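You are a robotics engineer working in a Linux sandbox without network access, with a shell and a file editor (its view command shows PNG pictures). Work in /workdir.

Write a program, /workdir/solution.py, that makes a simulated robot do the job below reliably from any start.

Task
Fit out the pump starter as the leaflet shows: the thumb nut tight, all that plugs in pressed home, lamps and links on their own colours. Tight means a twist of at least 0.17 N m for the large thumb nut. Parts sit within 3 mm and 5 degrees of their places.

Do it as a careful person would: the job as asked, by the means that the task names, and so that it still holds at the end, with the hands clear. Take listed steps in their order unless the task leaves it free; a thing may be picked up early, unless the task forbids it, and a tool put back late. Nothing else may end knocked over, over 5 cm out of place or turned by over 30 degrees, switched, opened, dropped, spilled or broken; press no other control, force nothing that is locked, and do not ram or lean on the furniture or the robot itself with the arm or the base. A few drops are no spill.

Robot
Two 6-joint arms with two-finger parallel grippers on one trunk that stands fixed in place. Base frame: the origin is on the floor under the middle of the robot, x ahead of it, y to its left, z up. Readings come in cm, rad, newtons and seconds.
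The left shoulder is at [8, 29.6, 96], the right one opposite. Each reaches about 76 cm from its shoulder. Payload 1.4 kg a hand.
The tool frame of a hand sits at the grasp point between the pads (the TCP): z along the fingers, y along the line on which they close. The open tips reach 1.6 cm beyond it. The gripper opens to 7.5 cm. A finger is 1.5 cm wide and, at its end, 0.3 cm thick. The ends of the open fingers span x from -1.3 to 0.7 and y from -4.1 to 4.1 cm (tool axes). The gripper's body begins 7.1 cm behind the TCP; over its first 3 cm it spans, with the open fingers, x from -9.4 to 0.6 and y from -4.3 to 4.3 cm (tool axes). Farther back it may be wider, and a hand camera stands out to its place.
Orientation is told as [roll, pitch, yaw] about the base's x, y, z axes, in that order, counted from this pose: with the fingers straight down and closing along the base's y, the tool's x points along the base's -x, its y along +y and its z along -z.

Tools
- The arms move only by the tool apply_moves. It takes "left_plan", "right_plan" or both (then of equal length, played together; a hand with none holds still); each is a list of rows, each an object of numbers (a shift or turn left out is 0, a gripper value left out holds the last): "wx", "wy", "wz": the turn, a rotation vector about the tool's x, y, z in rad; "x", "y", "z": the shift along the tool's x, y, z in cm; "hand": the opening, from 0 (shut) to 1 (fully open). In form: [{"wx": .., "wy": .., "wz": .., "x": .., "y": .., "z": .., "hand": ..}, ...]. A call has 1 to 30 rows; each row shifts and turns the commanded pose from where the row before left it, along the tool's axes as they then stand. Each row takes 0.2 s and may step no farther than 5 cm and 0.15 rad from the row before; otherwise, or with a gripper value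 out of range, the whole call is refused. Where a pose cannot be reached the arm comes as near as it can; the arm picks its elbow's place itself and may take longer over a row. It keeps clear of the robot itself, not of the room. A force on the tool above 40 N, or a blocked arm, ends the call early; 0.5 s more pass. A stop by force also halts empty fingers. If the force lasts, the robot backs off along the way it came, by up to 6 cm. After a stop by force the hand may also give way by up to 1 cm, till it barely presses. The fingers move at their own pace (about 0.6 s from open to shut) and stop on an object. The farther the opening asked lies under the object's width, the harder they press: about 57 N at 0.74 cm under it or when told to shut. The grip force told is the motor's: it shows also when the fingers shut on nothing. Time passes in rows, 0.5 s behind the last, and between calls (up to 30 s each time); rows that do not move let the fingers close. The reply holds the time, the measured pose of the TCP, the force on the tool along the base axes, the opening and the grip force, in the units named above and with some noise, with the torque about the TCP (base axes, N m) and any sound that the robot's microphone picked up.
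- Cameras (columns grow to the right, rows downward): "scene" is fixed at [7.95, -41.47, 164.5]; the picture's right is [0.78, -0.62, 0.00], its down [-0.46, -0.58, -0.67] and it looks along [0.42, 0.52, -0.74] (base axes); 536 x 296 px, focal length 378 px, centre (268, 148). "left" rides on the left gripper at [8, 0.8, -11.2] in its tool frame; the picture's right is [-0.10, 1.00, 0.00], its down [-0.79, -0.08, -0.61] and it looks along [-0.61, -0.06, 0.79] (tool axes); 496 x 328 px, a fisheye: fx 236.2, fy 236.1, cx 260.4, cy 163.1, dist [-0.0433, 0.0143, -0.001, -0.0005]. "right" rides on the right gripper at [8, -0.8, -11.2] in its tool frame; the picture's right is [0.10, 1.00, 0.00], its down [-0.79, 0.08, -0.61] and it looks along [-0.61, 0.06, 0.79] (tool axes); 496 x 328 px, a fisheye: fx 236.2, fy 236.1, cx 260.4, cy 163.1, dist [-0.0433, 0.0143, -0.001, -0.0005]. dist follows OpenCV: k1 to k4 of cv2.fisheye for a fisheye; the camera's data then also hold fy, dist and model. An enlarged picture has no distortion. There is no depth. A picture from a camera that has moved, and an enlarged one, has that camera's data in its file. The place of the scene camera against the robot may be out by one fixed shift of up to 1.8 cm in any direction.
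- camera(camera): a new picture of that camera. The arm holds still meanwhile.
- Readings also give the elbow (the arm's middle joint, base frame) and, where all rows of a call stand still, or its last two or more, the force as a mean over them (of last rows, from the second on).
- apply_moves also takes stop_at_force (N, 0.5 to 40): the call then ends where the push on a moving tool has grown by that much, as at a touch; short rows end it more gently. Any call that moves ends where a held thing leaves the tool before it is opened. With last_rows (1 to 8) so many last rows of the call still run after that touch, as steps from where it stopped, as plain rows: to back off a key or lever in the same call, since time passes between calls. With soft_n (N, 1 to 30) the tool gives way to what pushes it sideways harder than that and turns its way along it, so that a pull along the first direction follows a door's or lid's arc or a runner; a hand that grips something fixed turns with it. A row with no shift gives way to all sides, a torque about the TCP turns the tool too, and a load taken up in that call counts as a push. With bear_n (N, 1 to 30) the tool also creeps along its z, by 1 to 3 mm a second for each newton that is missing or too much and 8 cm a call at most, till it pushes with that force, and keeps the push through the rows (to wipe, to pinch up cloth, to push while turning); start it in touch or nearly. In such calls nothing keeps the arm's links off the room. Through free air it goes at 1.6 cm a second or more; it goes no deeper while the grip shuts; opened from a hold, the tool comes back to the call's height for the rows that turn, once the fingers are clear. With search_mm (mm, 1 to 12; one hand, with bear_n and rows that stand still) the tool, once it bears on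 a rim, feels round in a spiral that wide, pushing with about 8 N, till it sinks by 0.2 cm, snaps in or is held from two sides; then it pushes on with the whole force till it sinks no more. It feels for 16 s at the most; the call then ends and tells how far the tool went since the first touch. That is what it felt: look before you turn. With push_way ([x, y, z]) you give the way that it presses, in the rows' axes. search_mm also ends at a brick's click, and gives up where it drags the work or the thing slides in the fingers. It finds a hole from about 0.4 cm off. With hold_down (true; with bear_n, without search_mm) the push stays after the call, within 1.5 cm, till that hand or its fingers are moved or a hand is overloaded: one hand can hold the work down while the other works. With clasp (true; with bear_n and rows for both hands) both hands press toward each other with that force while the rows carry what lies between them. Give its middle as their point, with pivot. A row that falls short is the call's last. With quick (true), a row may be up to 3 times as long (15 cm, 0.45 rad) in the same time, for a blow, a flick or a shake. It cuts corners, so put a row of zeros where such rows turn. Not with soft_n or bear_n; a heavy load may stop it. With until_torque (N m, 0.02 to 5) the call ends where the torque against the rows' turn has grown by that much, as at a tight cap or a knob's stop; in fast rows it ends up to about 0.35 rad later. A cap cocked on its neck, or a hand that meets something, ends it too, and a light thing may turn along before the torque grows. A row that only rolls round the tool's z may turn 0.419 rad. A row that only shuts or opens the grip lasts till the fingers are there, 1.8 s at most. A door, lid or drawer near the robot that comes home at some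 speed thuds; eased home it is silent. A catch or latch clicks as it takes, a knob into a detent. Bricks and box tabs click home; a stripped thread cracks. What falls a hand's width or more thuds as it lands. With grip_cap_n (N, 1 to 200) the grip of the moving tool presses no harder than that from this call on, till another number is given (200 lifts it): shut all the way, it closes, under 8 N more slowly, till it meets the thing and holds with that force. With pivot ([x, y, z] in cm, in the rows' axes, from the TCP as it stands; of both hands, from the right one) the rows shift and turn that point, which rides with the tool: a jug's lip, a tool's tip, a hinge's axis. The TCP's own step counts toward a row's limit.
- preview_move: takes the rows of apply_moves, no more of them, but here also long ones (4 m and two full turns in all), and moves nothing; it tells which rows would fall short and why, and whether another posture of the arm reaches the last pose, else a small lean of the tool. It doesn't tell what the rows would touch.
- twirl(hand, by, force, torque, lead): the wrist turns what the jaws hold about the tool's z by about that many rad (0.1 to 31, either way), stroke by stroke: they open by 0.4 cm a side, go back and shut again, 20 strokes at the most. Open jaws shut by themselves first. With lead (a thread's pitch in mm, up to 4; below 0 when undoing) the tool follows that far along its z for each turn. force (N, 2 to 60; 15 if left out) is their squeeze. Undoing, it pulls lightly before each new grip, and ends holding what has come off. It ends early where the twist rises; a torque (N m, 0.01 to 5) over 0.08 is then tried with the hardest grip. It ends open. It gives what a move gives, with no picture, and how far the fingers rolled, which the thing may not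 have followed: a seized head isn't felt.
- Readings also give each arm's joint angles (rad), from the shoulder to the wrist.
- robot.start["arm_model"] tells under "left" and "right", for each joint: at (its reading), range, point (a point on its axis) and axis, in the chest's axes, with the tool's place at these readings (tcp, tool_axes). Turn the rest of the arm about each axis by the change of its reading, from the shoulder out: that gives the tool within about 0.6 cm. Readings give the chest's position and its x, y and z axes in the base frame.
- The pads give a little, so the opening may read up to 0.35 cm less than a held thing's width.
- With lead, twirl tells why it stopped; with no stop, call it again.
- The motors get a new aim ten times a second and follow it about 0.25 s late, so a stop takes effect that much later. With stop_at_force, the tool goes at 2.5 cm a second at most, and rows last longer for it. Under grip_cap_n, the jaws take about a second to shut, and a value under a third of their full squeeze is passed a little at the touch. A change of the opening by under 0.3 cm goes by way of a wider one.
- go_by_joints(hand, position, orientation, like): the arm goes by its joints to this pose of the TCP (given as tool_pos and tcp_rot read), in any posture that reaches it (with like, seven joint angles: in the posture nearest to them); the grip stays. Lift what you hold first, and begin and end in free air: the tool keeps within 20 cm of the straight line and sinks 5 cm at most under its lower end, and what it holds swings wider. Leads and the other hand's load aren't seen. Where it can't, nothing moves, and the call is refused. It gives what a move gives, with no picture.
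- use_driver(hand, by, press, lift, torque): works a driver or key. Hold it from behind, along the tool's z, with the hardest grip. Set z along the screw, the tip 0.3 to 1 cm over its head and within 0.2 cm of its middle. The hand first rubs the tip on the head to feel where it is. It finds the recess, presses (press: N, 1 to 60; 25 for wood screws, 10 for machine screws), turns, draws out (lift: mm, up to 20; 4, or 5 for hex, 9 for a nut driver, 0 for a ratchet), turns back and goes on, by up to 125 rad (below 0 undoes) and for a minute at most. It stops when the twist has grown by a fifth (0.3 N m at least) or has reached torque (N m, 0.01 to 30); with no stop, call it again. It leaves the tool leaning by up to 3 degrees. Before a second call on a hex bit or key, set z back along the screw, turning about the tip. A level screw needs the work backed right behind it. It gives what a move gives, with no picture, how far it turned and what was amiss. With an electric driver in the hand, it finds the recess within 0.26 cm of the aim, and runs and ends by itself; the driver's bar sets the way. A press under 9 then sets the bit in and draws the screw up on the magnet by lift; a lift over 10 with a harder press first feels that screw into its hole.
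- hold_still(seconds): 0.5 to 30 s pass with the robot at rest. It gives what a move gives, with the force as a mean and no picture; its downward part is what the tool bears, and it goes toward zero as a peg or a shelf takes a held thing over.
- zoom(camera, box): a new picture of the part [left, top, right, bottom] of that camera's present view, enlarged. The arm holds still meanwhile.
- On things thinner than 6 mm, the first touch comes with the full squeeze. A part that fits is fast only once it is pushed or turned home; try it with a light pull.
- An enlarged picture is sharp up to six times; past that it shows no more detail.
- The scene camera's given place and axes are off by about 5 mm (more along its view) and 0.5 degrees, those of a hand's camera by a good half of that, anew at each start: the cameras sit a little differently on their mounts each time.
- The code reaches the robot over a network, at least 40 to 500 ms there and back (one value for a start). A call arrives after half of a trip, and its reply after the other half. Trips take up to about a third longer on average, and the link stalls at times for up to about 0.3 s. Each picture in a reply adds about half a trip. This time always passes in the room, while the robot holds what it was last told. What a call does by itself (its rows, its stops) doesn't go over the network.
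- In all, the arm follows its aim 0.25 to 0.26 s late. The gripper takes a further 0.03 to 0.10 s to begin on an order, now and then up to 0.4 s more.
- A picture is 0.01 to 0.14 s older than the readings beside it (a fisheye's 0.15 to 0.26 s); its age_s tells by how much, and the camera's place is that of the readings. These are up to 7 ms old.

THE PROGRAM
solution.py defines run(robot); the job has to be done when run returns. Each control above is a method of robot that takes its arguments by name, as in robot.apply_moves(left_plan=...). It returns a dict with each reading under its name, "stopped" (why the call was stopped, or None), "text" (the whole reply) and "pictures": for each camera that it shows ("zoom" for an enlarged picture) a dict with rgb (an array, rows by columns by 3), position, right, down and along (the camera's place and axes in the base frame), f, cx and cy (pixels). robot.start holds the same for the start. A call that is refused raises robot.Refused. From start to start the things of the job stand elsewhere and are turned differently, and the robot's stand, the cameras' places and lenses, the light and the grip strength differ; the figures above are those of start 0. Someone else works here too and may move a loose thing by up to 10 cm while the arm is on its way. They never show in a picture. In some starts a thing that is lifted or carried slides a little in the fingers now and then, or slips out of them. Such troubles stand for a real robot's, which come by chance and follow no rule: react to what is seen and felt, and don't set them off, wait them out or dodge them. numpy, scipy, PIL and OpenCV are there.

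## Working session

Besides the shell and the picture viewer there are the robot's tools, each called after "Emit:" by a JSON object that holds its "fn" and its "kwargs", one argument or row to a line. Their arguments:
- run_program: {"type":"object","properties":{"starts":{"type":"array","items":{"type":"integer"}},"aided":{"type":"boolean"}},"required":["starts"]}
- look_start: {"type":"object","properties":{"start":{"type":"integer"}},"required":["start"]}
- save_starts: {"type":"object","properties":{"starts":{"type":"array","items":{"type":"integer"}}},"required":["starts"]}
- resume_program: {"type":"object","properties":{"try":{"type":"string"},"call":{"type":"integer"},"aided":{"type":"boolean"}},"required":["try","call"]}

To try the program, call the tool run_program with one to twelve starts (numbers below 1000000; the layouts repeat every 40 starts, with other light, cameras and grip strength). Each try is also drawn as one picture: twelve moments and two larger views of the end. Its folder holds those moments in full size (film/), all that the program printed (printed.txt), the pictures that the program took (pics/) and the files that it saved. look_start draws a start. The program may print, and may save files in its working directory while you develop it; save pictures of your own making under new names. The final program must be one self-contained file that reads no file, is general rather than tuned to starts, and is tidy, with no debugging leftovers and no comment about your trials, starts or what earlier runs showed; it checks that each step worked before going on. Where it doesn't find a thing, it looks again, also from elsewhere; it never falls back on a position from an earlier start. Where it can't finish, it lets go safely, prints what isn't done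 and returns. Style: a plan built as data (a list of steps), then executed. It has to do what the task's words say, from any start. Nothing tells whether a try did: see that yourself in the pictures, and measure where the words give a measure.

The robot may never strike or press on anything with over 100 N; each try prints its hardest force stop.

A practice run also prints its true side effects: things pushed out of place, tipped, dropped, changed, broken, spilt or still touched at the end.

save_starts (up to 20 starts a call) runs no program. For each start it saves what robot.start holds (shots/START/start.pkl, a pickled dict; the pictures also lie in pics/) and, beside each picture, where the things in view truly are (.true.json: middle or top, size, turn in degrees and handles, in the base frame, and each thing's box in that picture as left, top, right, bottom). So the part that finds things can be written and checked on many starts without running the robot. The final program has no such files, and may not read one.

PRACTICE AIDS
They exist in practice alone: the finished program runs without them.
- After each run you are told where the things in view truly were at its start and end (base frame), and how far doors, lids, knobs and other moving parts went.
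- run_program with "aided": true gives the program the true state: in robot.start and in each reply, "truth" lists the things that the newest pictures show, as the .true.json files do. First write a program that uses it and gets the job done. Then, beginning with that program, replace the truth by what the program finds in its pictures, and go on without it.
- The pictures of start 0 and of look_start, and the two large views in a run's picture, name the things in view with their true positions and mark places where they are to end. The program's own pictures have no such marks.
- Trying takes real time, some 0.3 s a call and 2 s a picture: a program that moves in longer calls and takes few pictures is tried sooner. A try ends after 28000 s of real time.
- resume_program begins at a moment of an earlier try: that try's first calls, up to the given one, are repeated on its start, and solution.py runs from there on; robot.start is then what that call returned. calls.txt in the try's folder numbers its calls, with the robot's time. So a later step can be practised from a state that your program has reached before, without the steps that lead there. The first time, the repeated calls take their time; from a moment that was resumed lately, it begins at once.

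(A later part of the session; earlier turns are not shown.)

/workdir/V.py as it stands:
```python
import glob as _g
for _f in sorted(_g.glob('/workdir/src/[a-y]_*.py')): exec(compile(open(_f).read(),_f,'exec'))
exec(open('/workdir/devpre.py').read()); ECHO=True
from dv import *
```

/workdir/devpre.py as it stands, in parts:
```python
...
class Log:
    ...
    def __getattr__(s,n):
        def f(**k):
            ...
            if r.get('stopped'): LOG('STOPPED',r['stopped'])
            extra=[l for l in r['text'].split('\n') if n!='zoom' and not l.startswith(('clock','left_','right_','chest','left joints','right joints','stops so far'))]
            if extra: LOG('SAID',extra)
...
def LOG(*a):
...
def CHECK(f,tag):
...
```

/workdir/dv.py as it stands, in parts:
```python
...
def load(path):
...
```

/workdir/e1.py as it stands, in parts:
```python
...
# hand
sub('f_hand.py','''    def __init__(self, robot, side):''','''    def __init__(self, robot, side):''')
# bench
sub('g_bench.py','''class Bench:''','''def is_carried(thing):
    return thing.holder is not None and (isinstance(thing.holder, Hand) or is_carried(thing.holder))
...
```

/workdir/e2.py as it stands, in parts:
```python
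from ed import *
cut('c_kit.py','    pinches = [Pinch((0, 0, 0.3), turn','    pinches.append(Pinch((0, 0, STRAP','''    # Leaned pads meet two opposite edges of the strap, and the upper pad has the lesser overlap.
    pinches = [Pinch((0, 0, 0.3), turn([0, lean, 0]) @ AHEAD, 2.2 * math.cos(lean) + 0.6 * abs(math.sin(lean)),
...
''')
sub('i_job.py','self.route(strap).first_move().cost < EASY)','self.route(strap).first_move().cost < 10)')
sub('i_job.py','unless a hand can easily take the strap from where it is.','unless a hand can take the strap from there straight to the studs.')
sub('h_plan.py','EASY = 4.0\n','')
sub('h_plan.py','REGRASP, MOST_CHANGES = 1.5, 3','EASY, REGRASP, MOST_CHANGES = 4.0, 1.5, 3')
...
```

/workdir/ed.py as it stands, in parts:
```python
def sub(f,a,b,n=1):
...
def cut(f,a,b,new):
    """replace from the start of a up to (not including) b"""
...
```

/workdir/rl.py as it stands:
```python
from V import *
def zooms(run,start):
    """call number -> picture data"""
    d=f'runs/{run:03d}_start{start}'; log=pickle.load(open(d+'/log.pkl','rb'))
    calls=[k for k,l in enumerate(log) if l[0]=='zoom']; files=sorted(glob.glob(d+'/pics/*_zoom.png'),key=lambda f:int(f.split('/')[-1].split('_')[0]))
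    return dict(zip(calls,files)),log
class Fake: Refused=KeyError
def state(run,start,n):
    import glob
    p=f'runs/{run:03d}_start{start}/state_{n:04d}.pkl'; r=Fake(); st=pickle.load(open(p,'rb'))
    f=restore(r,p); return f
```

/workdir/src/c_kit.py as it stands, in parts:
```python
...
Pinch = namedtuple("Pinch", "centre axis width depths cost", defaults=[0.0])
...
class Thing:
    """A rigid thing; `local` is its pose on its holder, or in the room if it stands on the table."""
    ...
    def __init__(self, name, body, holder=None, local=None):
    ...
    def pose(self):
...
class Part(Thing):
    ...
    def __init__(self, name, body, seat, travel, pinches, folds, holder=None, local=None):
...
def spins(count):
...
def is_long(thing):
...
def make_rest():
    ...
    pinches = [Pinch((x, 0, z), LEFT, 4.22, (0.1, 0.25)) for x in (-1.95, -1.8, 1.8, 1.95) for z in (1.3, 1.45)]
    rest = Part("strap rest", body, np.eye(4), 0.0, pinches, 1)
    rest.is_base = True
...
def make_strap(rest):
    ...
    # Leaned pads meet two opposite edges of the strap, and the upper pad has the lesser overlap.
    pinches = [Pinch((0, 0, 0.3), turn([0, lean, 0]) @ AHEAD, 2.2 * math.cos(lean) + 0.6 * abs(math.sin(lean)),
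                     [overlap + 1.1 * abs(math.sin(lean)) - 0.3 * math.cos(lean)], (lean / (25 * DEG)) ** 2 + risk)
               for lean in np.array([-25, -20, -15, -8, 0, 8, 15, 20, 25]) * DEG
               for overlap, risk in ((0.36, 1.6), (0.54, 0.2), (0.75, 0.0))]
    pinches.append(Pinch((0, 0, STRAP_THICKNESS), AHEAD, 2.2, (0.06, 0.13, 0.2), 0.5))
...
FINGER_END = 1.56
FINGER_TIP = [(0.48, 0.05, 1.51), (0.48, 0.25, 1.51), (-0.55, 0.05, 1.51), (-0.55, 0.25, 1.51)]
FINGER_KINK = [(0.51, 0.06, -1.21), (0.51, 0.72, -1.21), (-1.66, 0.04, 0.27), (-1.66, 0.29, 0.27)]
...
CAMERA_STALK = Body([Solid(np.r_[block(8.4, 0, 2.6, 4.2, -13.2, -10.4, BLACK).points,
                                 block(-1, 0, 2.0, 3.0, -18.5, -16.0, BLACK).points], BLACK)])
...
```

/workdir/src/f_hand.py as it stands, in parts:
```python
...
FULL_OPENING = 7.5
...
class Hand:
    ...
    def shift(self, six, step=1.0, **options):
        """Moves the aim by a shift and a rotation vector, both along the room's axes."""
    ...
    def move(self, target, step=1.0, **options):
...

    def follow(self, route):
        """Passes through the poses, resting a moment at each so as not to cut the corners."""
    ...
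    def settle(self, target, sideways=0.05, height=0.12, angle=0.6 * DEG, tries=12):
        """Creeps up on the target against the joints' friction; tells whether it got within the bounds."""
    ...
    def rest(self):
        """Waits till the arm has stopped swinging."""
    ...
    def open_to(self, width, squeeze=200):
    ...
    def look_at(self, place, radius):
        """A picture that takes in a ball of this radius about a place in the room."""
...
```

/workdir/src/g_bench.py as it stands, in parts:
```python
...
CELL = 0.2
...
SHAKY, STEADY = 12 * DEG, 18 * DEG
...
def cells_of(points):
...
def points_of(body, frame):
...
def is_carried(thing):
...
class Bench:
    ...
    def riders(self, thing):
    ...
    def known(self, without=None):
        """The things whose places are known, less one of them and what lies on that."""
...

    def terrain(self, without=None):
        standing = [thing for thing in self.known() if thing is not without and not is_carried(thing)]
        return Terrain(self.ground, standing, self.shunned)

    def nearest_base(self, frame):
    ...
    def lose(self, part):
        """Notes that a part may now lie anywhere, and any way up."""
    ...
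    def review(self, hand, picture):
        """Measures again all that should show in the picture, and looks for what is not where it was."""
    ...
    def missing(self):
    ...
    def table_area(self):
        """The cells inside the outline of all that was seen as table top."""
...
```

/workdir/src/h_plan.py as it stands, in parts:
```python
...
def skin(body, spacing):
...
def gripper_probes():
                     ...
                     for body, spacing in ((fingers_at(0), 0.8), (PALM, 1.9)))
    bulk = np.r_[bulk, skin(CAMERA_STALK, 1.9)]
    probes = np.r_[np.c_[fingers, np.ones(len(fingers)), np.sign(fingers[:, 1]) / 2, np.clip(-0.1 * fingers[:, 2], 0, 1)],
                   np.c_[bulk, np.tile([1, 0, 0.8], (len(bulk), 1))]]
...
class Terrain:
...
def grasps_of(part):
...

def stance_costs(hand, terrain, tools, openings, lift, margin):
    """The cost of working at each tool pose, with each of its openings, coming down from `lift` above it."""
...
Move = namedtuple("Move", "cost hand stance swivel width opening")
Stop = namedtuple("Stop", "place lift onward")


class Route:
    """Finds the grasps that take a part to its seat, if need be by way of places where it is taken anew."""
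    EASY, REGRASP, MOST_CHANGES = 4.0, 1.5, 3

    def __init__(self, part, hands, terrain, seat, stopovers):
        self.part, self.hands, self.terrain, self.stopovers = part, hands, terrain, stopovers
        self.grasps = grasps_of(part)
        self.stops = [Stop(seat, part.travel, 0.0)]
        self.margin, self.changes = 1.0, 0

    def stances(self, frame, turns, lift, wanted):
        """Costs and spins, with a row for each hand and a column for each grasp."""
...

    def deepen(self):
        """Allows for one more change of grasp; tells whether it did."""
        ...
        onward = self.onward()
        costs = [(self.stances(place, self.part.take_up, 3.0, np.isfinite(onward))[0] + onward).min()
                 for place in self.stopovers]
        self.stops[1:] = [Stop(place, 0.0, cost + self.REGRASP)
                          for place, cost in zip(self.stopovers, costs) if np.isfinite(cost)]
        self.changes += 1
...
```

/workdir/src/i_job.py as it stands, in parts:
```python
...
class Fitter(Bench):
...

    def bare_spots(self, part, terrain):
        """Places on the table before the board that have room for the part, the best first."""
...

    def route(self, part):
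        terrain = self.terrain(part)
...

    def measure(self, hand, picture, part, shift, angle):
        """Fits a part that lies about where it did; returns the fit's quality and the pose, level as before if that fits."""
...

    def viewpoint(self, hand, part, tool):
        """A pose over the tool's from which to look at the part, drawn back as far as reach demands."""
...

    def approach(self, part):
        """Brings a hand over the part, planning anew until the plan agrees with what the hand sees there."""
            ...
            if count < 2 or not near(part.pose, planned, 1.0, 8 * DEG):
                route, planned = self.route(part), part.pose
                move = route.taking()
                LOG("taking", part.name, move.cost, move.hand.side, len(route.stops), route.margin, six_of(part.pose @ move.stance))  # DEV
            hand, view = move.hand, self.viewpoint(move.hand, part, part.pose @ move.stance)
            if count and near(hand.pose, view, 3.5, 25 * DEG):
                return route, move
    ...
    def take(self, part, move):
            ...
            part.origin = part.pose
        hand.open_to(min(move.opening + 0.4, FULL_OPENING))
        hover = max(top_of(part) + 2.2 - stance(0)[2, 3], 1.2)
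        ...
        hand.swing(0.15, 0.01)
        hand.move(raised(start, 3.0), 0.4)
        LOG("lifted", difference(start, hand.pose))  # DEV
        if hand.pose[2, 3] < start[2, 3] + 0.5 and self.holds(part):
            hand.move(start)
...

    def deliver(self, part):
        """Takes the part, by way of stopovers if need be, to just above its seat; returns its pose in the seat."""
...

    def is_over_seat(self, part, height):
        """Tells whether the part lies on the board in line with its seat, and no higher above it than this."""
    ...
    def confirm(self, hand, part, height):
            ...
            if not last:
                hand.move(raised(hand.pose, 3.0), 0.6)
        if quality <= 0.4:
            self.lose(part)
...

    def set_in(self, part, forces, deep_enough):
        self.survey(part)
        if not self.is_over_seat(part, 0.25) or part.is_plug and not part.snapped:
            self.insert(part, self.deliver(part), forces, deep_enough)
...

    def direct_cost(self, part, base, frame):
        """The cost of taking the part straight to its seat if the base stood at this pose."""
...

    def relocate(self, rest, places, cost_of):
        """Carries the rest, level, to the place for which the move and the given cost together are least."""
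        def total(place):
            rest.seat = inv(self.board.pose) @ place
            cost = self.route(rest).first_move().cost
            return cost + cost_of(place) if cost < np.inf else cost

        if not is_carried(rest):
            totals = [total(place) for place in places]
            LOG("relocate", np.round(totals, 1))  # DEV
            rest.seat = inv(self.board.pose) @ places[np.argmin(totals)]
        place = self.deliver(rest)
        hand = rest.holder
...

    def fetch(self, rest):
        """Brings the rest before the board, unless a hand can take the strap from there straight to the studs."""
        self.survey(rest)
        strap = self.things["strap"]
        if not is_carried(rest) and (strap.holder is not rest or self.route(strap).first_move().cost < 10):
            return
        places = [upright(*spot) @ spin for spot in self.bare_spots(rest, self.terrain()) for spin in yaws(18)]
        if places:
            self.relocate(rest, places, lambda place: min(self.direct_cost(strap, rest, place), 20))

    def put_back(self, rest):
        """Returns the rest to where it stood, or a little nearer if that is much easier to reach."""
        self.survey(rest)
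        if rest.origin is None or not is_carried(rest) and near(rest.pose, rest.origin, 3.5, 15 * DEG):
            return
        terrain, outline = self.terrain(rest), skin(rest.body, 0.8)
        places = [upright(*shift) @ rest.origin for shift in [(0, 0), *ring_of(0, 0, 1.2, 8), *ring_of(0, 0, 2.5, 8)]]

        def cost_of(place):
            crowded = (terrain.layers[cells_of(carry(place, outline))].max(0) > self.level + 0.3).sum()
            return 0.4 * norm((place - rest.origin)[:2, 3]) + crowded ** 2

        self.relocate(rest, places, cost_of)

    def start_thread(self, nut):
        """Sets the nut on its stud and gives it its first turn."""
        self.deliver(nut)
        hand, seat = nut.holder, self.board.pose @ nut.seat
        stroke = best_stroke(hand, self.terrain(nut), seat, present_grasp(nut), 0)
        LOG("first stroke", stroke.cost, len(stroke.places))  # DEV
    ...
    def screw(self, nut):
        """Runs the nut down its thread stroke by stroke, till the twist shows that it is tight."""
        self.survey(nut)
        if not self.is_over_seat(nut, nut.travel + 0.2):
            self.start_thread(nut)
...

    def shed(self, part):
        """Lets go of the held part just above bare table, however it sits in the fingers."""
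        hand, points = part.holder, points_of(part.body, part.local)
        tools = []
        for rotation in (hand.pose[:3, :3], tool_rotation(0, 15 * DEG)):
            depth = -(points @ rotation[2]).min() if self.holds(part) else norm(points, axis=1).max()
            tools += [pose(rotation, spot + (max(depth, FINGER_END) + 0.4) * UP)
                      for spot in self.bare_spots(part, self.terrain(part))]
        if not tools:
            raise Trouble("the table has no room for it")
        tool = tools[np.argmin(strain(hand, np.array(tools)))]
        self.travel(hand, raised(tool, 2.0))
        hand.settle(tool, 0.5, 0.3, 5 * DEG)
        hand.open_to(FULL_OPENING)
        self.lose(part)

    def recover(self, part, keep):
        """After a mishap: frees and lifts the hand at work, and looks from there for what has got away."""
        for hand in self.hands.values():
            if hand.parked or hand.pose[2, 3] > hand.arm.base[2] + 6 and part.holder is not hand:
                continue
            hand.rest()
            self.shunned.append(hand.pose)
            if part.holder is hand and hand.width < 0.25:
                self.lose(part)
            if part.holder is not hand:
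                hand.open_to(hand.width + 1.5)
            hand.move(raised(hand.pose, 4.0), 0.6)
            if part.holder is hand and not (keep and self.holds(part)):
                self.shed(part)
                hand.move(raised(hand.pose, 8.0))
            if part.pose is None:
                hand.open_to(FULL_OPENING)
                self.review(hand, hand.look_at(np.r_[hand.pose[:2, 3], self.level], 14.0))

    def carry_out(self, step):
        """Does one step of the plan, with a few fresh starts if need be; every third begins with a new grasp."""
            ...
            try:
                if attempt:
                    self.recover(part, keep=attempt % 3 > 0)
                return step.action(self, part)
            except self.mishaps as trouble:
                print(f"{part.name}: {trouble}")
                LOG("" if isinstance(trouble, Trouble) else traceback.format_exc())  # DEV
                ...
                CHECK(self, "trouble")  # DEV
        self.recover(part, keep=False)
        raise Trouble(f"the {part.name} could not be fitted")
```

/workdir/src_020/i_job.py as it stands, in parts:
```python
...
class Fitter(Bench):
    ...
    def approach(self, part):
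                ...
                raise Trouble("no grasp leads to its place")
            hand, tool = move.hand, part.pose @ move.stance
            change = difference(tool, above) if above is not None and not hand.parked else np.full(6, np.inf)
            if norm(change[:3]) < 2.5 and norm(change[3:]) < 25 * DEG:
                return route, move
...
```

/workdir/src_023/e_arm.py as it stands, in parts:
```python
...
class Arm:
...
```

```bash
cd /workdir && sed -i 's/grep -vE "^ |/grep -vE "head pan|^ |/' L && sed -i "s/l.startswith(('clock',/l.startswith(('head pan','clock',/" devpre.py && cat > e3.py <<'EOF'
from ed import *
sub('h_plan.py','''    bulk = np.r_[bulk, skin(CAMERA_STALK, 1.9)]
''','''    edges = np.linspace(FINGER_TIP, FINGER_KINK, 6)[1:-1].reshape(-1, 3)
    fingers, bulk = np.r_[fingers, edges, edges * [1, -1, 1]], np.r_[bulk, skin(CAMERA_STALK, 1.9)]
''')
sub('c_kit.py','pinches = [Pinch((0, 0, 0.3), turn','pinches = [Pinch((0, y, 0.3), turn')
sub('c_kit.py','''((0.36, 1.6), (0.54, 0.2), (0.75, 0.0))]''','''((0.36, 1.6), (0.54, 0.2), (0.75, 0.0)) for y in (-0.45, 0.45)]''')
sub('i_job.py','move.opening + 0.4','move.opening + 0.25')
sub('h_plan.py','''def stance_costs(''','''def within_reach(hand, tool):
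    """The tool pose, drawn back toward the shoulder as far as an easy reach demands."""
    for pull in np.arange(0, 8, 0.5):
        drawn = upright(*(pull * unit(hand.arm.base[:2] - tool[:2, 3]))) @ tool
        if strain(hand, drawn[None], 1)[0] < 1.2:
            return drawn
    return tool


def stance_costs(''')
cut('i_job.py','    def viewpoint(','    def approach(','')
sub('i_job.py','''            hand, view = move.hand, self.viewpoint(move.hand, part, part.pose @ move.stance)
''','''            hand, tool = move.hand, part.pose @ move.stance
            view = within_reach(hand, raised(tool, top_of(part) + 5.5 - tool[2, 3]))
''')
sub('i_job.py','''        hand.move(raised(start, 3.0), 0.4)
        LOG("lifted", difference(start, hand.pose))  # DEV
''','''        for _ in range(2):
            if hand.pose[2, 3] < start[2, 3] + 1.5:
                hand.move(raised(start, 3.0), 0.4)
        LOG("lifted", difference(start, hand.pose))  # DEV
''')
sub('g_bench.py','''    def terrain(self, without=None):
        standing = [thing for thing in self.known() if thing is not without and not is_carried(thing)]
        return Terrain(self.ground, standing, self.shunned)
''','''    def terrain(self, without=None, extra=()):
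        standing = [thing for thing in self.known() if thing is not without and not is_carried(thing)]
        return Terrain(self.ground, standing + list(extra), self.shunned)
''')
cut('i_job.py','    def direct_cost(','    def relocate(','')
cut('i_job.py','    def relocate(','        place = self.deliver(rest)','''    def relocate(self, rest, places, cost_of):
        """Carries the rest, level, to the place for which the move and the given cost together are least."""
        def total(place):
            rest.seat = inv(self.board.pose) @ place
            cost = self.route(rest, margin=0.2).first_move().cost
            return cost + cost_of(place) if cost < np.inf else cost

        if not is_carried(rest):
            totals = [total(place) for place in places]
            LOG("relocate", np.round(np.sort(totals)[:5], 1))  # DEV
            rest.seat = inv(self.board.pose) @ places[np.argmin(totals)]
''')
cut('i_job.py','''        places = [upright(*spot) @ spin for spot in self.bare''','    def put_back','''        onward = self.route(strap).onward()

        def cost_of(place):
            terrain = self.terrain(strap, [Thing(rest.name, rest.body, None, place)])
            firsts = [best_stances(hand, terrain, place @ strap.local, spins(1), grasps_of(strap), 3.0, 1.0, good)[0]
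                      for hand, good in zip(self.hands.values(), onward < onward.min() + 2)]
            return min((firsts + onward).min(), 20)

        places = [upright(*spot) @ spin for spot in self.bare_spots(rest, self.terrain()) for spin in yaws(18)]
        if places:
            self.relocate(rest, places, cost_of)

''')
cut('i_job.py','    def route(self','    def measure','''    def route(self, part, margin=1.0):
        terrain, seat = self.terrain(part), self.board.pose @ part.seat
        return Route(part, list(self.hands.values()), terrain, seat, self.stopovers(part, terrain), margin)

''')
sub('h_plan.py','def __init__(self, part, hands, terrain, seat, stopovers):','def __init__(self, part, hands, terrain, seat, stopovers, margin):')
sub('h_plan.py','self.margin, self.changes = 1.0, 0','self.margin, self.changes = margin, 0')
sub('i_job.py','''                hand.move(raised(hand.pose, 3.0), 0.6)
        if quality''','''                hand.rise(3.0)
        if quality''')
sub('i_job.py','''                hand.move(raised(hand.pose, 3.0), 0.6)
                if self.gauge''','''                hand.rise(3.0)
                if self.gauge''')
sub('i_job.py','hand.move(raised(hand.pose, 4.0), 0.6)','hand.rise(4.0)')
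sub('i_job.py','hand.move(raised(hand.pose, 8.0))','hand.rise(8.0)')
sub('f_hand.py','''    def follow(self, route):''','''    def rise(self, height):
        """Goes straight up by this much, or as far as the arm reaches."""
        tools = np.array(between(self.read, raised(self.read, height), 0.5, 1.0))
        reachable = np.cumprod(np.minimum(*self.arm.slack(tools)) > 0).sum()
        self.shift(np.r_[0, 0, height * reachable / len(tools), 0, 0, 0], 0.6)

    def follow(self, route):''')
EOF
python e3.py; export OMP_NUM_THREADS=1;  python t15.py "range(0,40,2)" > v/o1.txt & python t15.py "range(1,40,2)" > v/o2.txt; wait; cat v/o1.txt v/o2.txt | sort -n | sed -E 's/direct inf \| //; s/ az [-0-9]+ yax [-0-9]+//g; s/ g\[[^]]*\]//g; s/ +/ /g; s/ skew 0//' | cut -c1-150
```

```text
 0 2.2r (62,-18) tilt 40 > (44,8) hd -20 | strap 7.6l lean -25 tip [ 0.23 -0.45 -0.2 ] (44,8) tilt 25 | 1.1r (42,9) tilt 35 > (65,-18) hd -2 21s
 1 2.8r (66,-15) tilt 50 > (44,8) hd -20 | strap 7.6l lean -25 tip [ 0.23 -0.45 -0.2 ] (44,8) tilt 25 | 1.8r (42,9) tilt 50 > (69,-16) hd -18 16s
 2 4.5r (64,-9) tilt 45 > (44,8) hd -20 | strap 7.6l lean -25 tip [ 0.23 -0.45 -0.2 ] (44,8) tilt 25 | 2.0r (42,9) tilt 45 > (65,-12) hd -25 15s
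 3 2.8r (62,-11) tilt 45 > (44,8) hd -20 | strap 7.6l lean -25 tip [ 0.23 -0.45 -0.2 ] (44,8) tilt 25 | 1.1r (42,9) tilt 40 > (64,-11) hd 5 14s
 4 strap infl lean 25 tip [-0.51 -0.02 0.8 ] skew -60 (66,-16) tilt 155 4s
 5 3.4r (65,-13) tilt 40 > (44,8) hd -20 | strap 7.6l lean -25 tip [ 0.23 -0.45 -0.2 ] (44,8) tilt 25 | 1.5r (42,9) tilt 40 > (67,-14) hd -8 14s
 6 2.4r (64,-17) tilt 45 > (44,8) hd -20 | strap 7.6l lean -25 tip [ 0.23 -0.45 -0.2 ] (44,8) tilt 25 | 1.3r (42,9) tilt 45 > (66,-18) hd -22 13s
 7 3.4r (67,-18) tilt 40 > (44,2) hd -20 | strap 7.7l lean -25 tip [ 0.23 -0.45 -0.2 ] (44,2) tilt 25 | 1.5r (42,3) tilt 40 > (70,-17) hd 13 14s
 8 2.4r (66,-19) tilt 45 > (44,8) hd -20 | strap 7.6l lean -25 tip [ 0.23 -0.45 -0.2 ] (44,8) tilt 25 | 1.4r (42,9) tilt 45 > (68,-17) hd 36 13s
 9 4.4r (64,-14) tilt 45 > (44,8) hd -20 | strap 7.6l lean -25 tip [ 0.23 -0.45 -0.2 ] (44,8) tilt 25 | 2.1r (42,9) tilt 45 > (66,-16) hd -35 13s
10 3.3r (64,-16) tilt 35 > (44,2) hd -20 | strap 7.7l lean -25 tip [ 0.23 -0.45 -0.2 ] (44,2) tilt 25 | 1.3r (42,3) tilt 35 > (67,-17) hd -11 14s
11 2.3r (65,-14) tilt 45 > (44,8) hd -20 | strap 7.6l lean -25 tip [ 0.23 -0.45 -0.2 ] (44,8) tilt 25 | 1.3r (42,9) tilt 45 > (68,-14) hd 0 14s
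12 3.5r (65,-17) tilt 35 > (44,2) hd -20 | strap 7.7l lean -25 tip [ 0.23 -0.45 -0.2 ] (44,2) tilt 25 | 1.5r (42,3) tilt 35 > (67,-18) hd -14 14s
13 3.1r (63,-11) tilt 45 > (44,8) hd -20 | strap 7.6l lean -25 tip [ 0.23 -0.45 -0.2 ] (44,8) tilt 25 | 1.7r (42,9) tilt 40 > (65,-13) hd -24 14s
14 3.2r (67,-19) tilt 40 > (44,2) hd -20 | strap 7.7l lean -25 tip [ 0.23 -0.45 -0.2 ] (44,2) tilt 25 | 1.2r (42,3) tilt 40 > (69,-18) hd 4 14s
15 3.0r (62,-16) tilt 35 > (44,8) hd -20 | strap 7.6l lean -25 tip [ 0.23 -0.45 -0.2 ] (44,8) tilt 25 | 1.1r (42,9) tilt 35 > (65,-15) hd 7 13s
16 3.9r (65,-13) tilt 35 > (42,2) hd -40 | strap 7.5l lean -25 tip [ 0.23 -0.45 -0.2 ] (42,2) tilt 25 | 1.3r (40,4) tilt 35 > (66,-13) hd 8 13s
17 7.1r (68,-11) tilt 40 > (42,-2) hd -40 | strap 7.5l lean -25 tip [ 0.23 -0.45 -0.2 ] (42,-2) tilt 25 | 3.4r (43,-2) tilt 50 > (70,-11) hd 8 12s
18 2.9r (64,-13) tilt 50 > (44,8) hd -20 | strap 7.6l lean -25 tip [ 0.23 -0.45 -0.2 ] (44,8) tilt 25 | 2.0r (42,9) tilt 45 > (67,-14) hd -26 13s
19 direct inf no grasp leads to its place 7s
20 2.7r (68,-16) tilt 50 > (42,8) hd -20 | strap 7.6l lean -25 tip [ 0.23 -0.45 -0.2 ] (42,8) tilt 25 | 1.7r (40,9) tilt 45 > (71,-15) hd 25 11s
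21 2.4r (63,-16) tilt 45 > (44,8) hd -20 | strap 7.6l lean -25 tip [ 0.23 -0.45 -0.2 ] (44,8) tilt 25 | 1.2r (42,9) tilt 40 > (67,-16) hd 13 14s
22 2.2r (65,-17) tilt 40 > (44,12) hd 0 | strap 8.4l lean -25 tip [ 0.23 -0.45 -0.2 ] (44,12) tilt 25 | 1.1r (42,12) tilt 40 > (68,-17) hd -4 11s
23 2.8r (67,-16) tilt 45 > (44,8) hd -20 | strap 7.6l lean -25 tip [ 0.23 -0.45 -0.2 ] (44,8) tilt 25 | 1.8r (42,9) tilt 45 > (70,-15) hd 7 13s
24 4.3r (70,-15) tilt 50 > (44,8) hd -20 | strap 7.6l lean -25 tip [ 0.23 -0.45 -0.2 ] (44,8) tilt 25 | 2.3r (42,9) tilt 50 > (72,-15) hd -13 12s
25 2.8r (62,-13) tilt 35 > (44,2) hd -20 | strap 7.7l lean -25 tip [ 0.23 -0.45 -0.2 ] (44,2) tilt 25 | 0.9r (42,3) tilt 35 > (65,-13) hd -1 14s
26 3.4r (62,-11) tilt 35 > (44,12) hd 0 | strap 8.4l lean -25 tip [ 0.23 -0.45 -0.2 ] (44,12) tilt 25 | 1.4r (42,12) tilt 35 > (65,-12) hd -8 11s
27 5.0r (67,-14) tilt 45 > (44,8) hd -20 | strap 7.6l lean -25 tip [ 0.23 -0.45 -0.2 ] (44,8) tilt 25 | 2.2r (42,9) tilt 40 > (68,-16) hd -18 11s
28 3.5r (64,-15) tilt 35 > (42,2) hd -40 | strap 7.5l lean -25 tip [ 0.23 -0.45 -0.2 ] (42,2) tilt 25 | 1.5r (40,4) tilt 35 > (67,-15) hd -4 14s
29 3.5r (64,-11) tilt 40 > (44,8) hd -20 | strap 7.6l lean -25 tip [ 0.23 -0.45 -0.2 ] (44,8) tilt 25 | 1.9r (42,9) tilt 35 > (66,-12) hd -3 12s
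30 6.8r (67,-14) tilt 35 > (44,8) hd -20 | strap 7.6l lean -25 tip [ 0.23 -0.45 -0.2 ] (44,8) tilt 25 | 1.3r (42,9) tilt 40 > (68,-15) hd 0 13s
31 2.3r (64,-13) tilt 40 > (42,2) hd -40 | strap 7.5l lean -25 tip [ 0.23 -0.45 -0.2 ] (42,2) tilt 25 | 1.2r (40,4) tilt 40 > (66,-13) hd 12 14s
32 3.3r (63,-10) tilt 40 > (44,8) hd -20 | strap 7.6l lean -25 tip [ 0.23 -0.45 -0.2 ] (44,8) tilt 25 | 1.3r (42,9) tilt 40 > (65,-11) hd 3 12s
33 6.2r (65,-16) tilt 35 > (44,8) hd -20 | strap 7.6l lean -25 tip [ 0.23 -0.45 -0.2 ] (44,8) tilt 25 | 1.5r (42,9) tilt 40 > (67,-17) hd -20 12s
34 2.9r (67,-9) tilt 50 > (44,8) hd -20 | strap 7.6l lean -25 tip [ 0.23 -0.45 -0.2 ] (44,8) tilt 25 | 1.8r (42,9) tilt 50 > (70,-11) hd 10 12s
35 3.5r (63,-15) tilt 35 > (44,8) hd -20 | strap 7.6l lean -25 tip [ 0.23 -0.45 -0.2 ] (44,8) tilt 25 | 1.6r (42,9) tilt 35 > (66,-15) hd -12 12s
36 3.4r (67,-13) tilt 50 > (44,10) hd -20 | strap 7.6l lean -25 tip [ 0.23 -0.45 -0.2 ] (44,10) tilt 25 | 2.4r (42,11) tilt 50 > (70,-14) hd -15 11s
37 direct inf no grasp leads to its place 6s
38 3.1r (64,-15) tilt 35 > (44,2) hd -20 | strap 7.7l lean -25 tip [ 0.23 -0.45 -0.2 ] (44,2) tilt 25 | 1.1r (42,3) tilt 35 > (67,-15) hd 3 13s
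39 2.7r (68,-15) tilt 50 > (44,8) hd -20 | strap 7.6l lean -25 tip [ 0.23 -0.45 -0.2 ] (44,8) tilt 25 | 1.8r (42,9) tilt 45 > (71,-16) hd -5 15s
```

```bash
cd /workdir && cat > e4.py <<'EOF'
from ed import *
# Route with goals
cut('h_plan.py','class Route:','    def stances(','''class Route:
    """Finds the grasps that take a part to one of its goals, if need be by way of places where it is taken anew."""
    EASY, REGRASP, MOST_CHANGES = 4.0, 1.5, 3

    def __init__(self, part, hands, terrain, goals, stopovers=()):
        self.part, self.hands, self.terrain, self.stopovers = part, list(hands.values()), terrain, stopovers
        self.grasps, self.goals, self.stops = grasps_of(part), goals, goals
        self.margin, self.changes = 1.0, 0

''')
sub('h_plan.py','''        self.stops[1:] = [Stop(place, 0.0, cost + self.REGRASP)
                          for place, cost in zip(self.stopovers, costs) if np.isfinite(cost)]''','''        self.stops = self.goals + [Stop(place, 0.0, cost + self.REGRASP)
                                   for place, cost in zip(self.stopovers, costs) if np.isfinite(cost)]''')
sub('h_plan.py','''    def deepen(self):''','''    def cost_from(self, frame, onward):
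        """The least cost of taking the part from this pose, given each hand's and grasp's onward cost."""
        return (self.stances(frame, self.part.take_up, 3.0, np.isfinite(onward))[0] + onward).min()

    def deepen(self):''')
sub('h_plan.py','''        costs = [(self.stances(place, self.part.take_up, 3.0, np.isfinite(onward))[0] + onward).min()
                 for place in self.stopovers]
''','''        costs = [self.cost_from(place, onward) for place in self.stopovers]
''')
sub('h_plan.py','Stop = namedtuple("Stop", "place lift onward")','Stop = namedtuple("Stop", "place lift onward is_goal", defaults=[False])')
sub('h_plan.py','''        self.grasps, self.goals, self.stops = grasps_of(part), goals, goals
''','''        self.grasps, self.stops = grasps_of(part), goals
''')
sub('h_plan.py','''        self.stops = self.goals + [Stop(place, 0.0, cost + self.REGRASP)
                                   for place, cost in zip(self.stopovers, costs) if np.isfinite(cost)]''','''        self.stops = [stop for stop in self.stops if stop.is_goal]
        self.stops += [Stop(place, 0.0, cost + self.REGRASP) for place, cost in zip(self.stopovers, costs) if cost < np.inf]''')
sub('g_bench.py','''    def terrain(self, without=None, extra=()):
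        standing = [thing for thing in self.known() if thing is not without and not is_carried(thing)]
''','''    def terrain(self, *without, extra=()):
        standing = [thing for thing in self.known() if thing not in without and not is_carried(thing)]
''')
cut('i_job.py','    def bare_spots(','    def measure(','''    def bare_places(self, part, rests, count):
        """For each way of resting, the best few poses on the table before the board that have room for the part."""
        middle = carry(self.board.pose, (-12, 0, 0))
        grid = np.stack(np.meshgrid(np.arange(-9, 5, 1.0), np.arange(-24, 25, 1.0), [0]), -1).reshape(-1, 3) + middle
        bare = (self.terrain(part).layers[..., 0] < self.level + 0.1) & (self.table_area() > 0)
        room, places = cv2.distanceTransform(bare.astype(np.uint8), cv2.DIST_L2, 3) * CELL, []
        for rest in rests:
            rooms, spots = room[cells_of(grid[:, None] + carry(rest, skin(part.body, 1.5)))].min(1), []
            for index in np.argsort(0.15 * norm(grid - middle, axis=1) - np.minimum(rooms, 5)):
                if len(spots) < count and rooms[index] > 1 and all(norm(grid[index] - spot) > 5 for spot in spots):
                    spots.append(grid[index])
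            places += [upright(*spot) @ rest for spot in spots]
        return places

    def stopovers(self, part):
        """Poses in which the part may be left for a moment: on bare table, or laid across two empty sockets."""
        if part.is_base:
            return []
        places = self.bare_places(part, lying_poses(part, STEADY, 8), 1 if is_long(part) else 3)
        empty = [other.seat[:3, 3] for other in self.things.values()
                 if is_long(part) and isinstance(other, Part) and other.is_plug and not other.home]
        return places + [self.board.pose @ upright(*(a + b) / 2, math.atan2(a[0] - b[0], b[1] - a[1]))
                         for a, b in itertools.permutations(empty, 2) if b[1] > a[1] and norm(a - b) < 5.5]

    def route(self, part, goals=None):
        """The planner of the part's way to one of the goals, or else to its seat."""
        goals = goals or [Stop(self.board.pose @ part.seat, part.travel, 0.0, True)]
        return Route(part, self.hands, self.terrain(part), goals, self.stopovers(part))

''')
sub('i_job.py','def approach(self, part):','def approach(self, part, goals):')
sub('i_job.py','route, planned = self.route(part), part.pose','route, planned = self.route(part, goals), part.pose')
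cut('i_job.py','    def deliver(','    def is_over_seat','''    def deliver(self, part, goals=None):
        """Takes the part, by way of stopovers if need be, to just above a goal or its seat; returns its pose there."""
        for _ in range(6):
            if is_carried(part):
                route = self.route(part, goals)
            else:
                route, move = self.approach(part, goals)
                self.take(part, move)
                CHECK(self, "held")  # DEV
            stop, place = self.bring(part, route)
            if stop.is_goal:
                return place
            self.lay(part, place)
            CHECK(self, "laid")  # DEV
        raise Trouble("no grasp leads to its place")

    def relocate(self, part, places, cost_of):
        """Sets the part down at the one of these poses for which the move and the given cost are least."""
        if not places:
            raise Trouble("the table has no room for it")
        place = self.deliver(part, [Stop(place, 0.0, cost_of(place), True) for place in places])
        hand = part.holder
        self.lay(part, place)
        self.pinpoint(hand, part)
        if not near(part.pose, place, 1.2, math.pi if part.is_round else 12 * DEG):
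            raise Trouble("it does not stand where it should")

    def make_way(self, part):
        """Sets aside a loose part that makes this one much harder to take."""
        def cost(*without):
            route = Route(part, self.hands, self.terrain(part, *without), [])
            return route.cost_from(part.pose, route.grasps.costs)

        hindered = 0 if is_carried(part) or part.holder is self.board else cost()
        for other in self.known(part):
            if hindered > 5 and other.holder is None and not other.is_base and cost(other) < hindered - 2:
                LOG("make way", part.name, other.name, hindered, cost(other))  # DEV
                places = self.bare_places(other, lying_poses(other, STEADY, 4) if other.astray else yaws(1), 6)
                return self.relocate(other, places, lambda place: 0.1 * max(25 - norm((place - part.pose)[:2, 3]), 0))

''')
cut('i_job.py','''    def relocate(self, rest,''','    def start_thread','''    def fetch(self, rest):
        """Brings the rest before the board, unless a hand can take the strap from there straight to the studs."""
        strap = self.things["strap"]
        route = self.route(strap)
        onward = route.onward()
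        onward[onward > onward.min() + 2] = np.inf

        def cost_of(place):
            route.terrain = self.terrain(strap, rest, extra=[Thing(rest.name, rest.body, None, place)])
            return min(route.cost_from(place @ strap.local, onward), 20)

        if strap.holder is rest and (is_carried(rest) or cost_of(rest.pose) > 10):
            self.relocate(rest, self.bare_places(rest, yaws(18), 3), cost_of)
        elif is_carried(rest):
            self.put_back(rest)

    def put_back(self, rest):
        """Returns the rest to where it stood, or close by if that is much easier to reach."""
        terrain, outline = self.terrain(rest), skin(rest.body, 0.8)

        def cost_of(place):
            crowded = (terrain.layers[cells_of(carry(place, outline))].max(0) > self.level + 0.3).sum()
            return 0.4 * norm((place - rest.origin)[:2, 3]) + crowded ** 2

        if is_carried(rest) or rest.origin is not None and not near(rest.pose, rest.origin, 3.5, 15 * DEG):
            shifts = [(0, 0), *ring_of(0, 0, 1.2, 8), *ring_of(0, 0, 2.5, 8)]
            self.relocate(rest, [upright(*shift) @ rest.origin for shift in shifts], cost_of)

''')
sub('i_job.py','''    def set_in(self, part, forces, deep_enough):
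        self.survey(part)
''','''    def set_in(self, part, forces, deep_enough):
''')
sub('i_job.py','''        self.survey(nut)
''','')
cut('i_job.py','    def shed(','    def carry_out','''    def shed(self, part):
        """Lets go of the held part just above bare table, however it sits in the fingers."""
        hand, points, tools = part.holder, points_of(part.body, part.local), []
        for rotation in (hand.pose[:3, :3], tool_rotation(0, 15 * DEG)):
            depth = -(points @ rotation[2]).min() if self.holds(part) else norm(points, axis=1).max()
            tools += [pose(rotation, place[:3, 3] + (max(depth, FINGER_END) + 0.4) * UP)
                      for place in self.bare_places(part, [pose(rotation @ part.local[:3, :3])], 3)]
        if not tools:
            raise Trouble("the table has no room for it")
        tool = tools[np.argmin(strain(hand, np.array(tools)))]
        self.travel(hand, raised(tool, 2.0))
        hand.settle(tool, 0.5, 0.3, 5 * DEG)
        hand.open_to(FULL_OPENING)
        self.lose(part)
        hand.rise(8.0)

    def recover(self, keep):
        """After a mishap: frees and lifts the hand at work, which may keep this part, and looks for what has got away."""
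        for hand in self.hands.values():
            if hand.parked or hand.pose[2, 3] > hand.arm.base[2] + 6 and not self.riders(hand):
                continue
            hand.rest()
            self.shunned.append(hand.pose)
            for part in self.riders(hand) if hand.width < 0.25 else ():
                self.lose(part)
            if not self.riders(hand):
                hand.open_to(hand.width + 1.5)
            hand.rise(4.0)
            for part in self.riders(hand):
                if part is not keep or not self.holds(part):
                    self.shed(part)
            if set(self.missing()) - self.unfound and not self.riders(hand):
                hand.open_to(FULL_OPENING)
                self.review(hand, hand.look_at(np.r_[hand.pose[:2, 3], self.level], 14.0))

''')
sub('i_job.py','''                if attempt:
                    self.recover(part, keep=attempt % 3 > 0)
''','''                if attempt:
                    self.recover(keep=part if attempt % 3 else None)
                self.survey(part, least=2 if attempt in (3, 6) else 0)
                self.make_way(part)
''')
sub('i_job.py','self.recover(part, keep=False)','self.recover(keep=None)')
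sub('c_kit.py','body, np.eye(4), 0.0, pinches, 1)','body, np.eye(4), 0.0, pinches, 1)')
EOF
python e4.py; cat > t15.py <<'EOF'
from t_plan5 import *
class Stop_(Exception): pass
def play(b,tag):
    b.unfound=frozenset(); t=time.time(); out=[tag]
    rest,strap=b.things['strap rest'],b.things['strap']
    def deliver(p,goals):
        r=b.route(p,goals); m=r.taking(); p.origin=p.pose if p.origin is None else p.origin; T=p.pose@m.stance
        p.holder,p.local=m.hand,inv(m.stance); m.hand.width=m.width; st,pl=r.placing()
        out.append(f'| {p.name[-4:]} {m.cost:.1f}{m.hand.side[0]} m{r.margin} tilt {np.degrees(np.arccos(-T[2,2])):.0f} > ({pl[0,3]:.0f},{pl[1,3]:.0f}) hd {np.degrees(six_of(pl)[5]):.0f}'); p.holder,p.local=None,pl; raise Stop_
    b.deliver=deliver
    try:
        for fn in (b.make_way,b.fetch):
            with contextlib.suppress(Stop_): fn(rest)
        with contextlib.suppress(Stop_): b.make_way(strap)
        m=b.route(strap).first_move(); S=m.stance
        out.append(f'| strap {m.cost:.1f}{m.hand.side[0]} lean {np.degrees(np.arcsin(S[2,1])):.0f}')
        strap.holder,strap.local=b.board,strap.seat
        for fn in (b.make_way,b.put_back):
            with contextlib.suppress(Stop_): fn(rest)
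    except Trouble as e: out.append(str(e))
    print(*out,f'{time.time()-t:.0f}s',flush=True)
if __name__=='__main__':
  for i in eval(sys.argv[1]):
    b=fitter_of(i)
    for n in('run capacitor','start capacitor'): p=b.things[n]; p.holder,p.local,p.home=b.board,p.seat,True
    play(b,f'{i:2d}')
EOF
export OMP_NUM_THREADS=1;  python t15.py "(0,4,17,19,22,2)" > v/o1.txt & python t15.py "(30,33,27,24,16,9)" > v/o2.txt; wait; cat v/o1.txt v/o2.txt | cut -c1-200; python -c "
from t15 import *
import rl
play(rl.state(24,97,141),'97')"
```

```text
 0 | rest 9.8r m1.0 tilt 40 > (43,8) hd -20 | strap 7.6l lean -25 | rest 1.0r m1.0 tilt 35 > (65,-18) hd -2 14s
 4 | rest 10.6r m1.0 tilt 40 > (46,-16) hd -40 | strap 8.2l lean -25 | rest 1.4r m1.0 tilt 40 > (66,-16) hd -17 15s
17 | rest 14.7r m0.2 tilt 40 > (41,-3) hd -40 | strap 7.5l lean -25 | rest 3.8r m1.0 tilt 50 > (70,-11) hd 8 13s
19 no grasp leads to its place 7s
22 | rest 10.5r m1.0 tilt 45 > (44,14) hd 0 | strap 8.1l lean -25 | rest 1.3r m1.0 tilt 45 > (68,-17) hd -4 12s
 2 | rest 11.9r m1.0 tilt 45 > (41,-4) hd -40 | strap 7.5l lean -25 | rest 2.9r m1.0 tilt 45 > (65,-12) hd -25 13s
30 | rest 14.3r m0.2 tilt 35 > (43,8) hd -20 | strap 7.6l lean -25 | rest 2.2r m1.0 tilt 40 > (68,-15) hd 0 15s
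33 | rest 13.7r m1.0 tilt 35 > (41,4) hd -20 | strap 7.8l lean -25 | rest 1.8r m1.0 tilt 40 > (67,-17) hd -20 14s
27 | rest 12.6r m1.0 tilt 45 > (40,5) hd -20 | strap 7.7l lean -25 | rest 2.9r m1.0 tilt 40 > (68,-16) hd -18 14s
24 | rest 11.9r m1.0 tilt 50 > (43,8) hd -20 | strap 7.6l lean -25 | rest 2.8r m1.0 tilt 50 > (72,-16) hd -13 13s
16 | rest 11.3r m1.0 tilt 35 > (41,-2) hd -40 | strap 7.5l lean -25 | rest 1.7r m1.0 tilt 35 > (66,-13) hd 8 13s
 9 | rest 12.0r m1.0 tilt 45 > (43,7) hd -20 | strap 7.6l lean -25 | rest 2.5r m1.0 tilt 45 > (66,-16) hd -35 14s
97 no grasp leads to its place 8s
```

```bash
cd /workdir && cat > t18.py <<'EOF'
from t15 import *
import rl
def blockers(b,tag):
    rest=b.things['strap rest']
    def cost(*w):
        r=Route(rest,b.hands,b.terrain(rest,*w),[]); r.margin=.2; return r.cost_from(rest.pose,r.grasps.costs)
    c=cost(); T=b.things
    print(tag,b.hands['right'].arm.base[:2].round(1),rest.pose[:2,3].round(1),f'{c:.1f}',{o.name:round(float(cost(o)),1) for o in b.known(rest) if cost(o)<c-.3},'no lamps',round(cost(*[t for t in T.values() if 'lamp' in t.name and not t.is_base]),1),'nothing',round(cost(*[t for t in T.values() if t.name!='strap']),1),T['thumb nut'].pose[:2,3].round(0),T['lamp block'].pose[:2,3].round(0))
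for i in (17,19,30,33,27,2,37): blockers(fitter_of(i),i)
blockers(rl.state(24,97,141),97)
EOF
OMP_NUM_THREADS=1 python t18.py; python - <<'EOF'
import pickle,numpy as np
print(np.array([pickle.load(open(f'/workdir/shots/{i}/start.pkl','rb'))['chest position'] for i in range(40)]).std(0), [ round(pickle.load(open(f'/workdir/shots/{i}/start.pkl','rb'))['arm_model']['right']['point'][0][0],1) for i in range(6)])
EOF
```

```text
17 [  6. -30.] [ 71.  -10.4] 6.6 {'green lamp': 2.7} no lamps 2.7 nothing 2.0 [ 63. -16.] [ 48. -16.]
19 [  6. -30.] [ 66.2 -10. ] inf {'red lamp': 4.9} no lamps 2.1 nothing 1.9 [ 57. -10.] [47. -7.]
30 [  6. -30.] [ 69.3 -13.7] 6.1 {'yellow lamp': 1.8} no lamps 1.8 nothing 1.8 [62. -7.] [48. -9.]
33 [  6. -30.] [ 67.9 -16.6] 4.1 {'green lamp': 3.0} no lamps 1.9 nothing 1.9 [68. -7.] [47. -9.]
27 [  6. -30.] [ 70.  -14.4] 4.3 {'yellow lamp': 3.2} no lamps 3.2 nothing 2.3 [ 57. -15.] [45. -8.]
2 [  6. -30.] [66.7 -9.9] 3.8 {'board': 2.6} no lamps 3.8 nothing 2.6 [59. -9.] [ 50. -16.]
37 [  6. -30.] [ 78.5 -12.7] inf {} no lamps inf nothing inf [47. -6.] [ 49. -17.]
97 [  6. -30.] [ 71.5 -10.8] inf {'green lamp': 3.0} no lamps 3.0 nothing 2.1 [ 64. -17.] [ 49. -16.]
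[0.01144552 0.01130265 0.00961444] [6.0, 6.0, 6.0, 6.0, 6.0, 6.0]
```

```bash
cd /workdir && cat > t19.py <<'EOF'
from t15 import *
import rl
def blockers(b,tag):
    rest=b.things['strap rest']; out=[]
    base=rest.pinches
    for extra in ([],[Pinch((x,y,z),LEFT,0.82,(0.1,0.25)) for x in (-1.95,-1.8) for z in (1.3,1.45) for y in(-1.7,1.7)]):
        rest.pinches=base+extra; grasps_of.cache_clear()
        r=Route(rest,b.hands,b.terrain(rest),[]); r.margin=.2; out.append(round(float(r.cost_from(rest.pose,r.grasps.costs)),1))
    print(tag,out)
for i in (17,19,30,33,27,2,24,9,16): blockers(fitter_of(i),i)
blockers(rl.state(24,97,141),97)
EOF
OMP_NUM_THREADS=1 python t19.py; ls runs/024_start104/film | head -20; python - <<'EOF'
import cv2,glob
f=sorted(glob.glob('/workdir/runs/024_start104/film/*'))
print(cv2.imread(f[0]).shape)
EOF
```

```text
17 [6.6, 3.5]
19 [inf, 4.6]
30 [6.1, 2.0]
33 [4.1, 2.5]
27 [4.3, 2.6]
2 [3.8, 2.5]
24 [3.5, 2.7]
9 [3.7, 2.1]
16 [3.4, 2.6]
97 [inf, 3.2]
00_0s.png
01_48s.png
02_80s.png
03_103s.png
04_133s.png
05_167s.png
06_199s.png
07_245s.png
08_341s.png
09_425s.png
10_525s.png
11_628s.png
(400, 640, 3)
```

View /workdir/runs/024_start104/film.png

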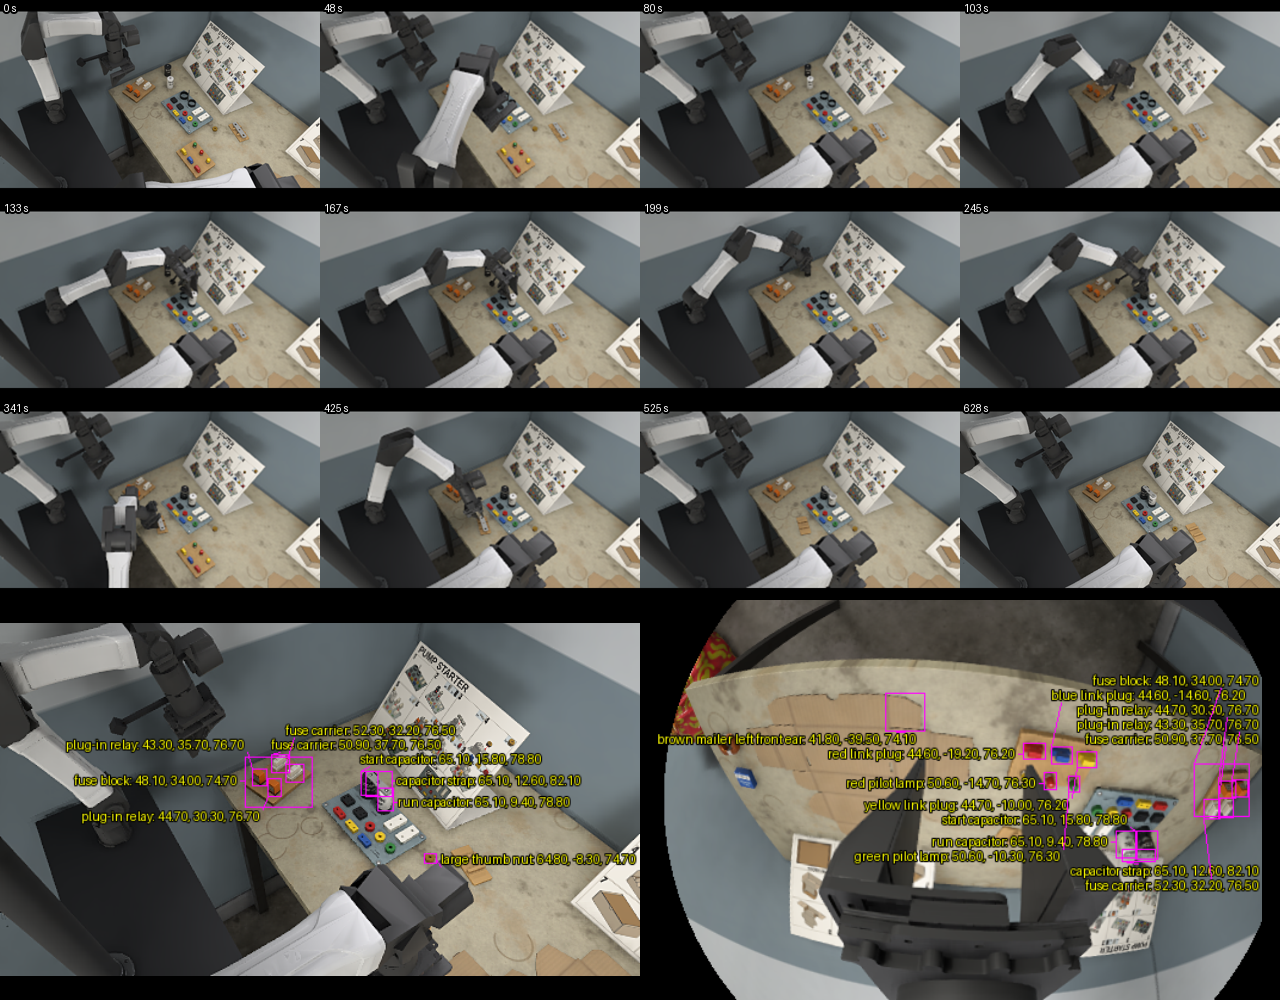

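```bash
cd /workdir && grep -n "def make_rest" -A 9 src/c_kit.py && grep -n "def make_way" -A 13 src/i_job.py && ls runs | tail -3
```

```text
71:def make_rest():
72-    """The strap's rest is a base that can also be carried, by the ends of its two ribs."""
73-    body = Body([block(0, 0, 4.83, 9.97, 0, 0.68, WOOD, 0.02, 0.17),
74-                 *(block(0, y, 4.58, 0.82, 0.58, 1.7, WOOD, 0.08) for y in (-1.7, 1.7))])
75-    pinches = [Pinch((x, 0, z), LEFT, 4.22, (0.1, 0.25)) for x in (-1.95, -1.8, 1.8, 1.95) for z in (1.3, 1.45)]
76-    rest = Part("strap rest", body, np.eye(4), 0.0, pinches, 1)
77-    rest.is_base = True
78-    return rest
79-
80-
353:    def make_way(self, part):
354-        """Sets aside a loose part that makes this one much harder to take."""
355-        def cost(*without):
356-            route = Route(part, self.hands, self.terrain(part, *without), [])
357-            return route.cost_from(part.pose, route.grasps.costs)
358-
359-        hindered = 0 if is_carried(part) or part.holder is self.board else cost()
360-        for other in self.known(part):
361-            if hindered > 5 and other.holder is None and not other.is_base and cost(other) < hindered - 2:
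362-                LOG("make way", part.name, other.name, hindered, cost(other))  # DEV
363-                places = self.bare_places(other, lying_poses(other, STEADY, 4) if other.astray else yaws(1), 6)
364-                return self.relocate(other, places, lambda place: 0.1 * max(25 - norm((place - part.pose)[:2, 3]), 0))
365-
366-    def is_over_seat(self, part, height):
024_start89
024_start91
024_start97
```

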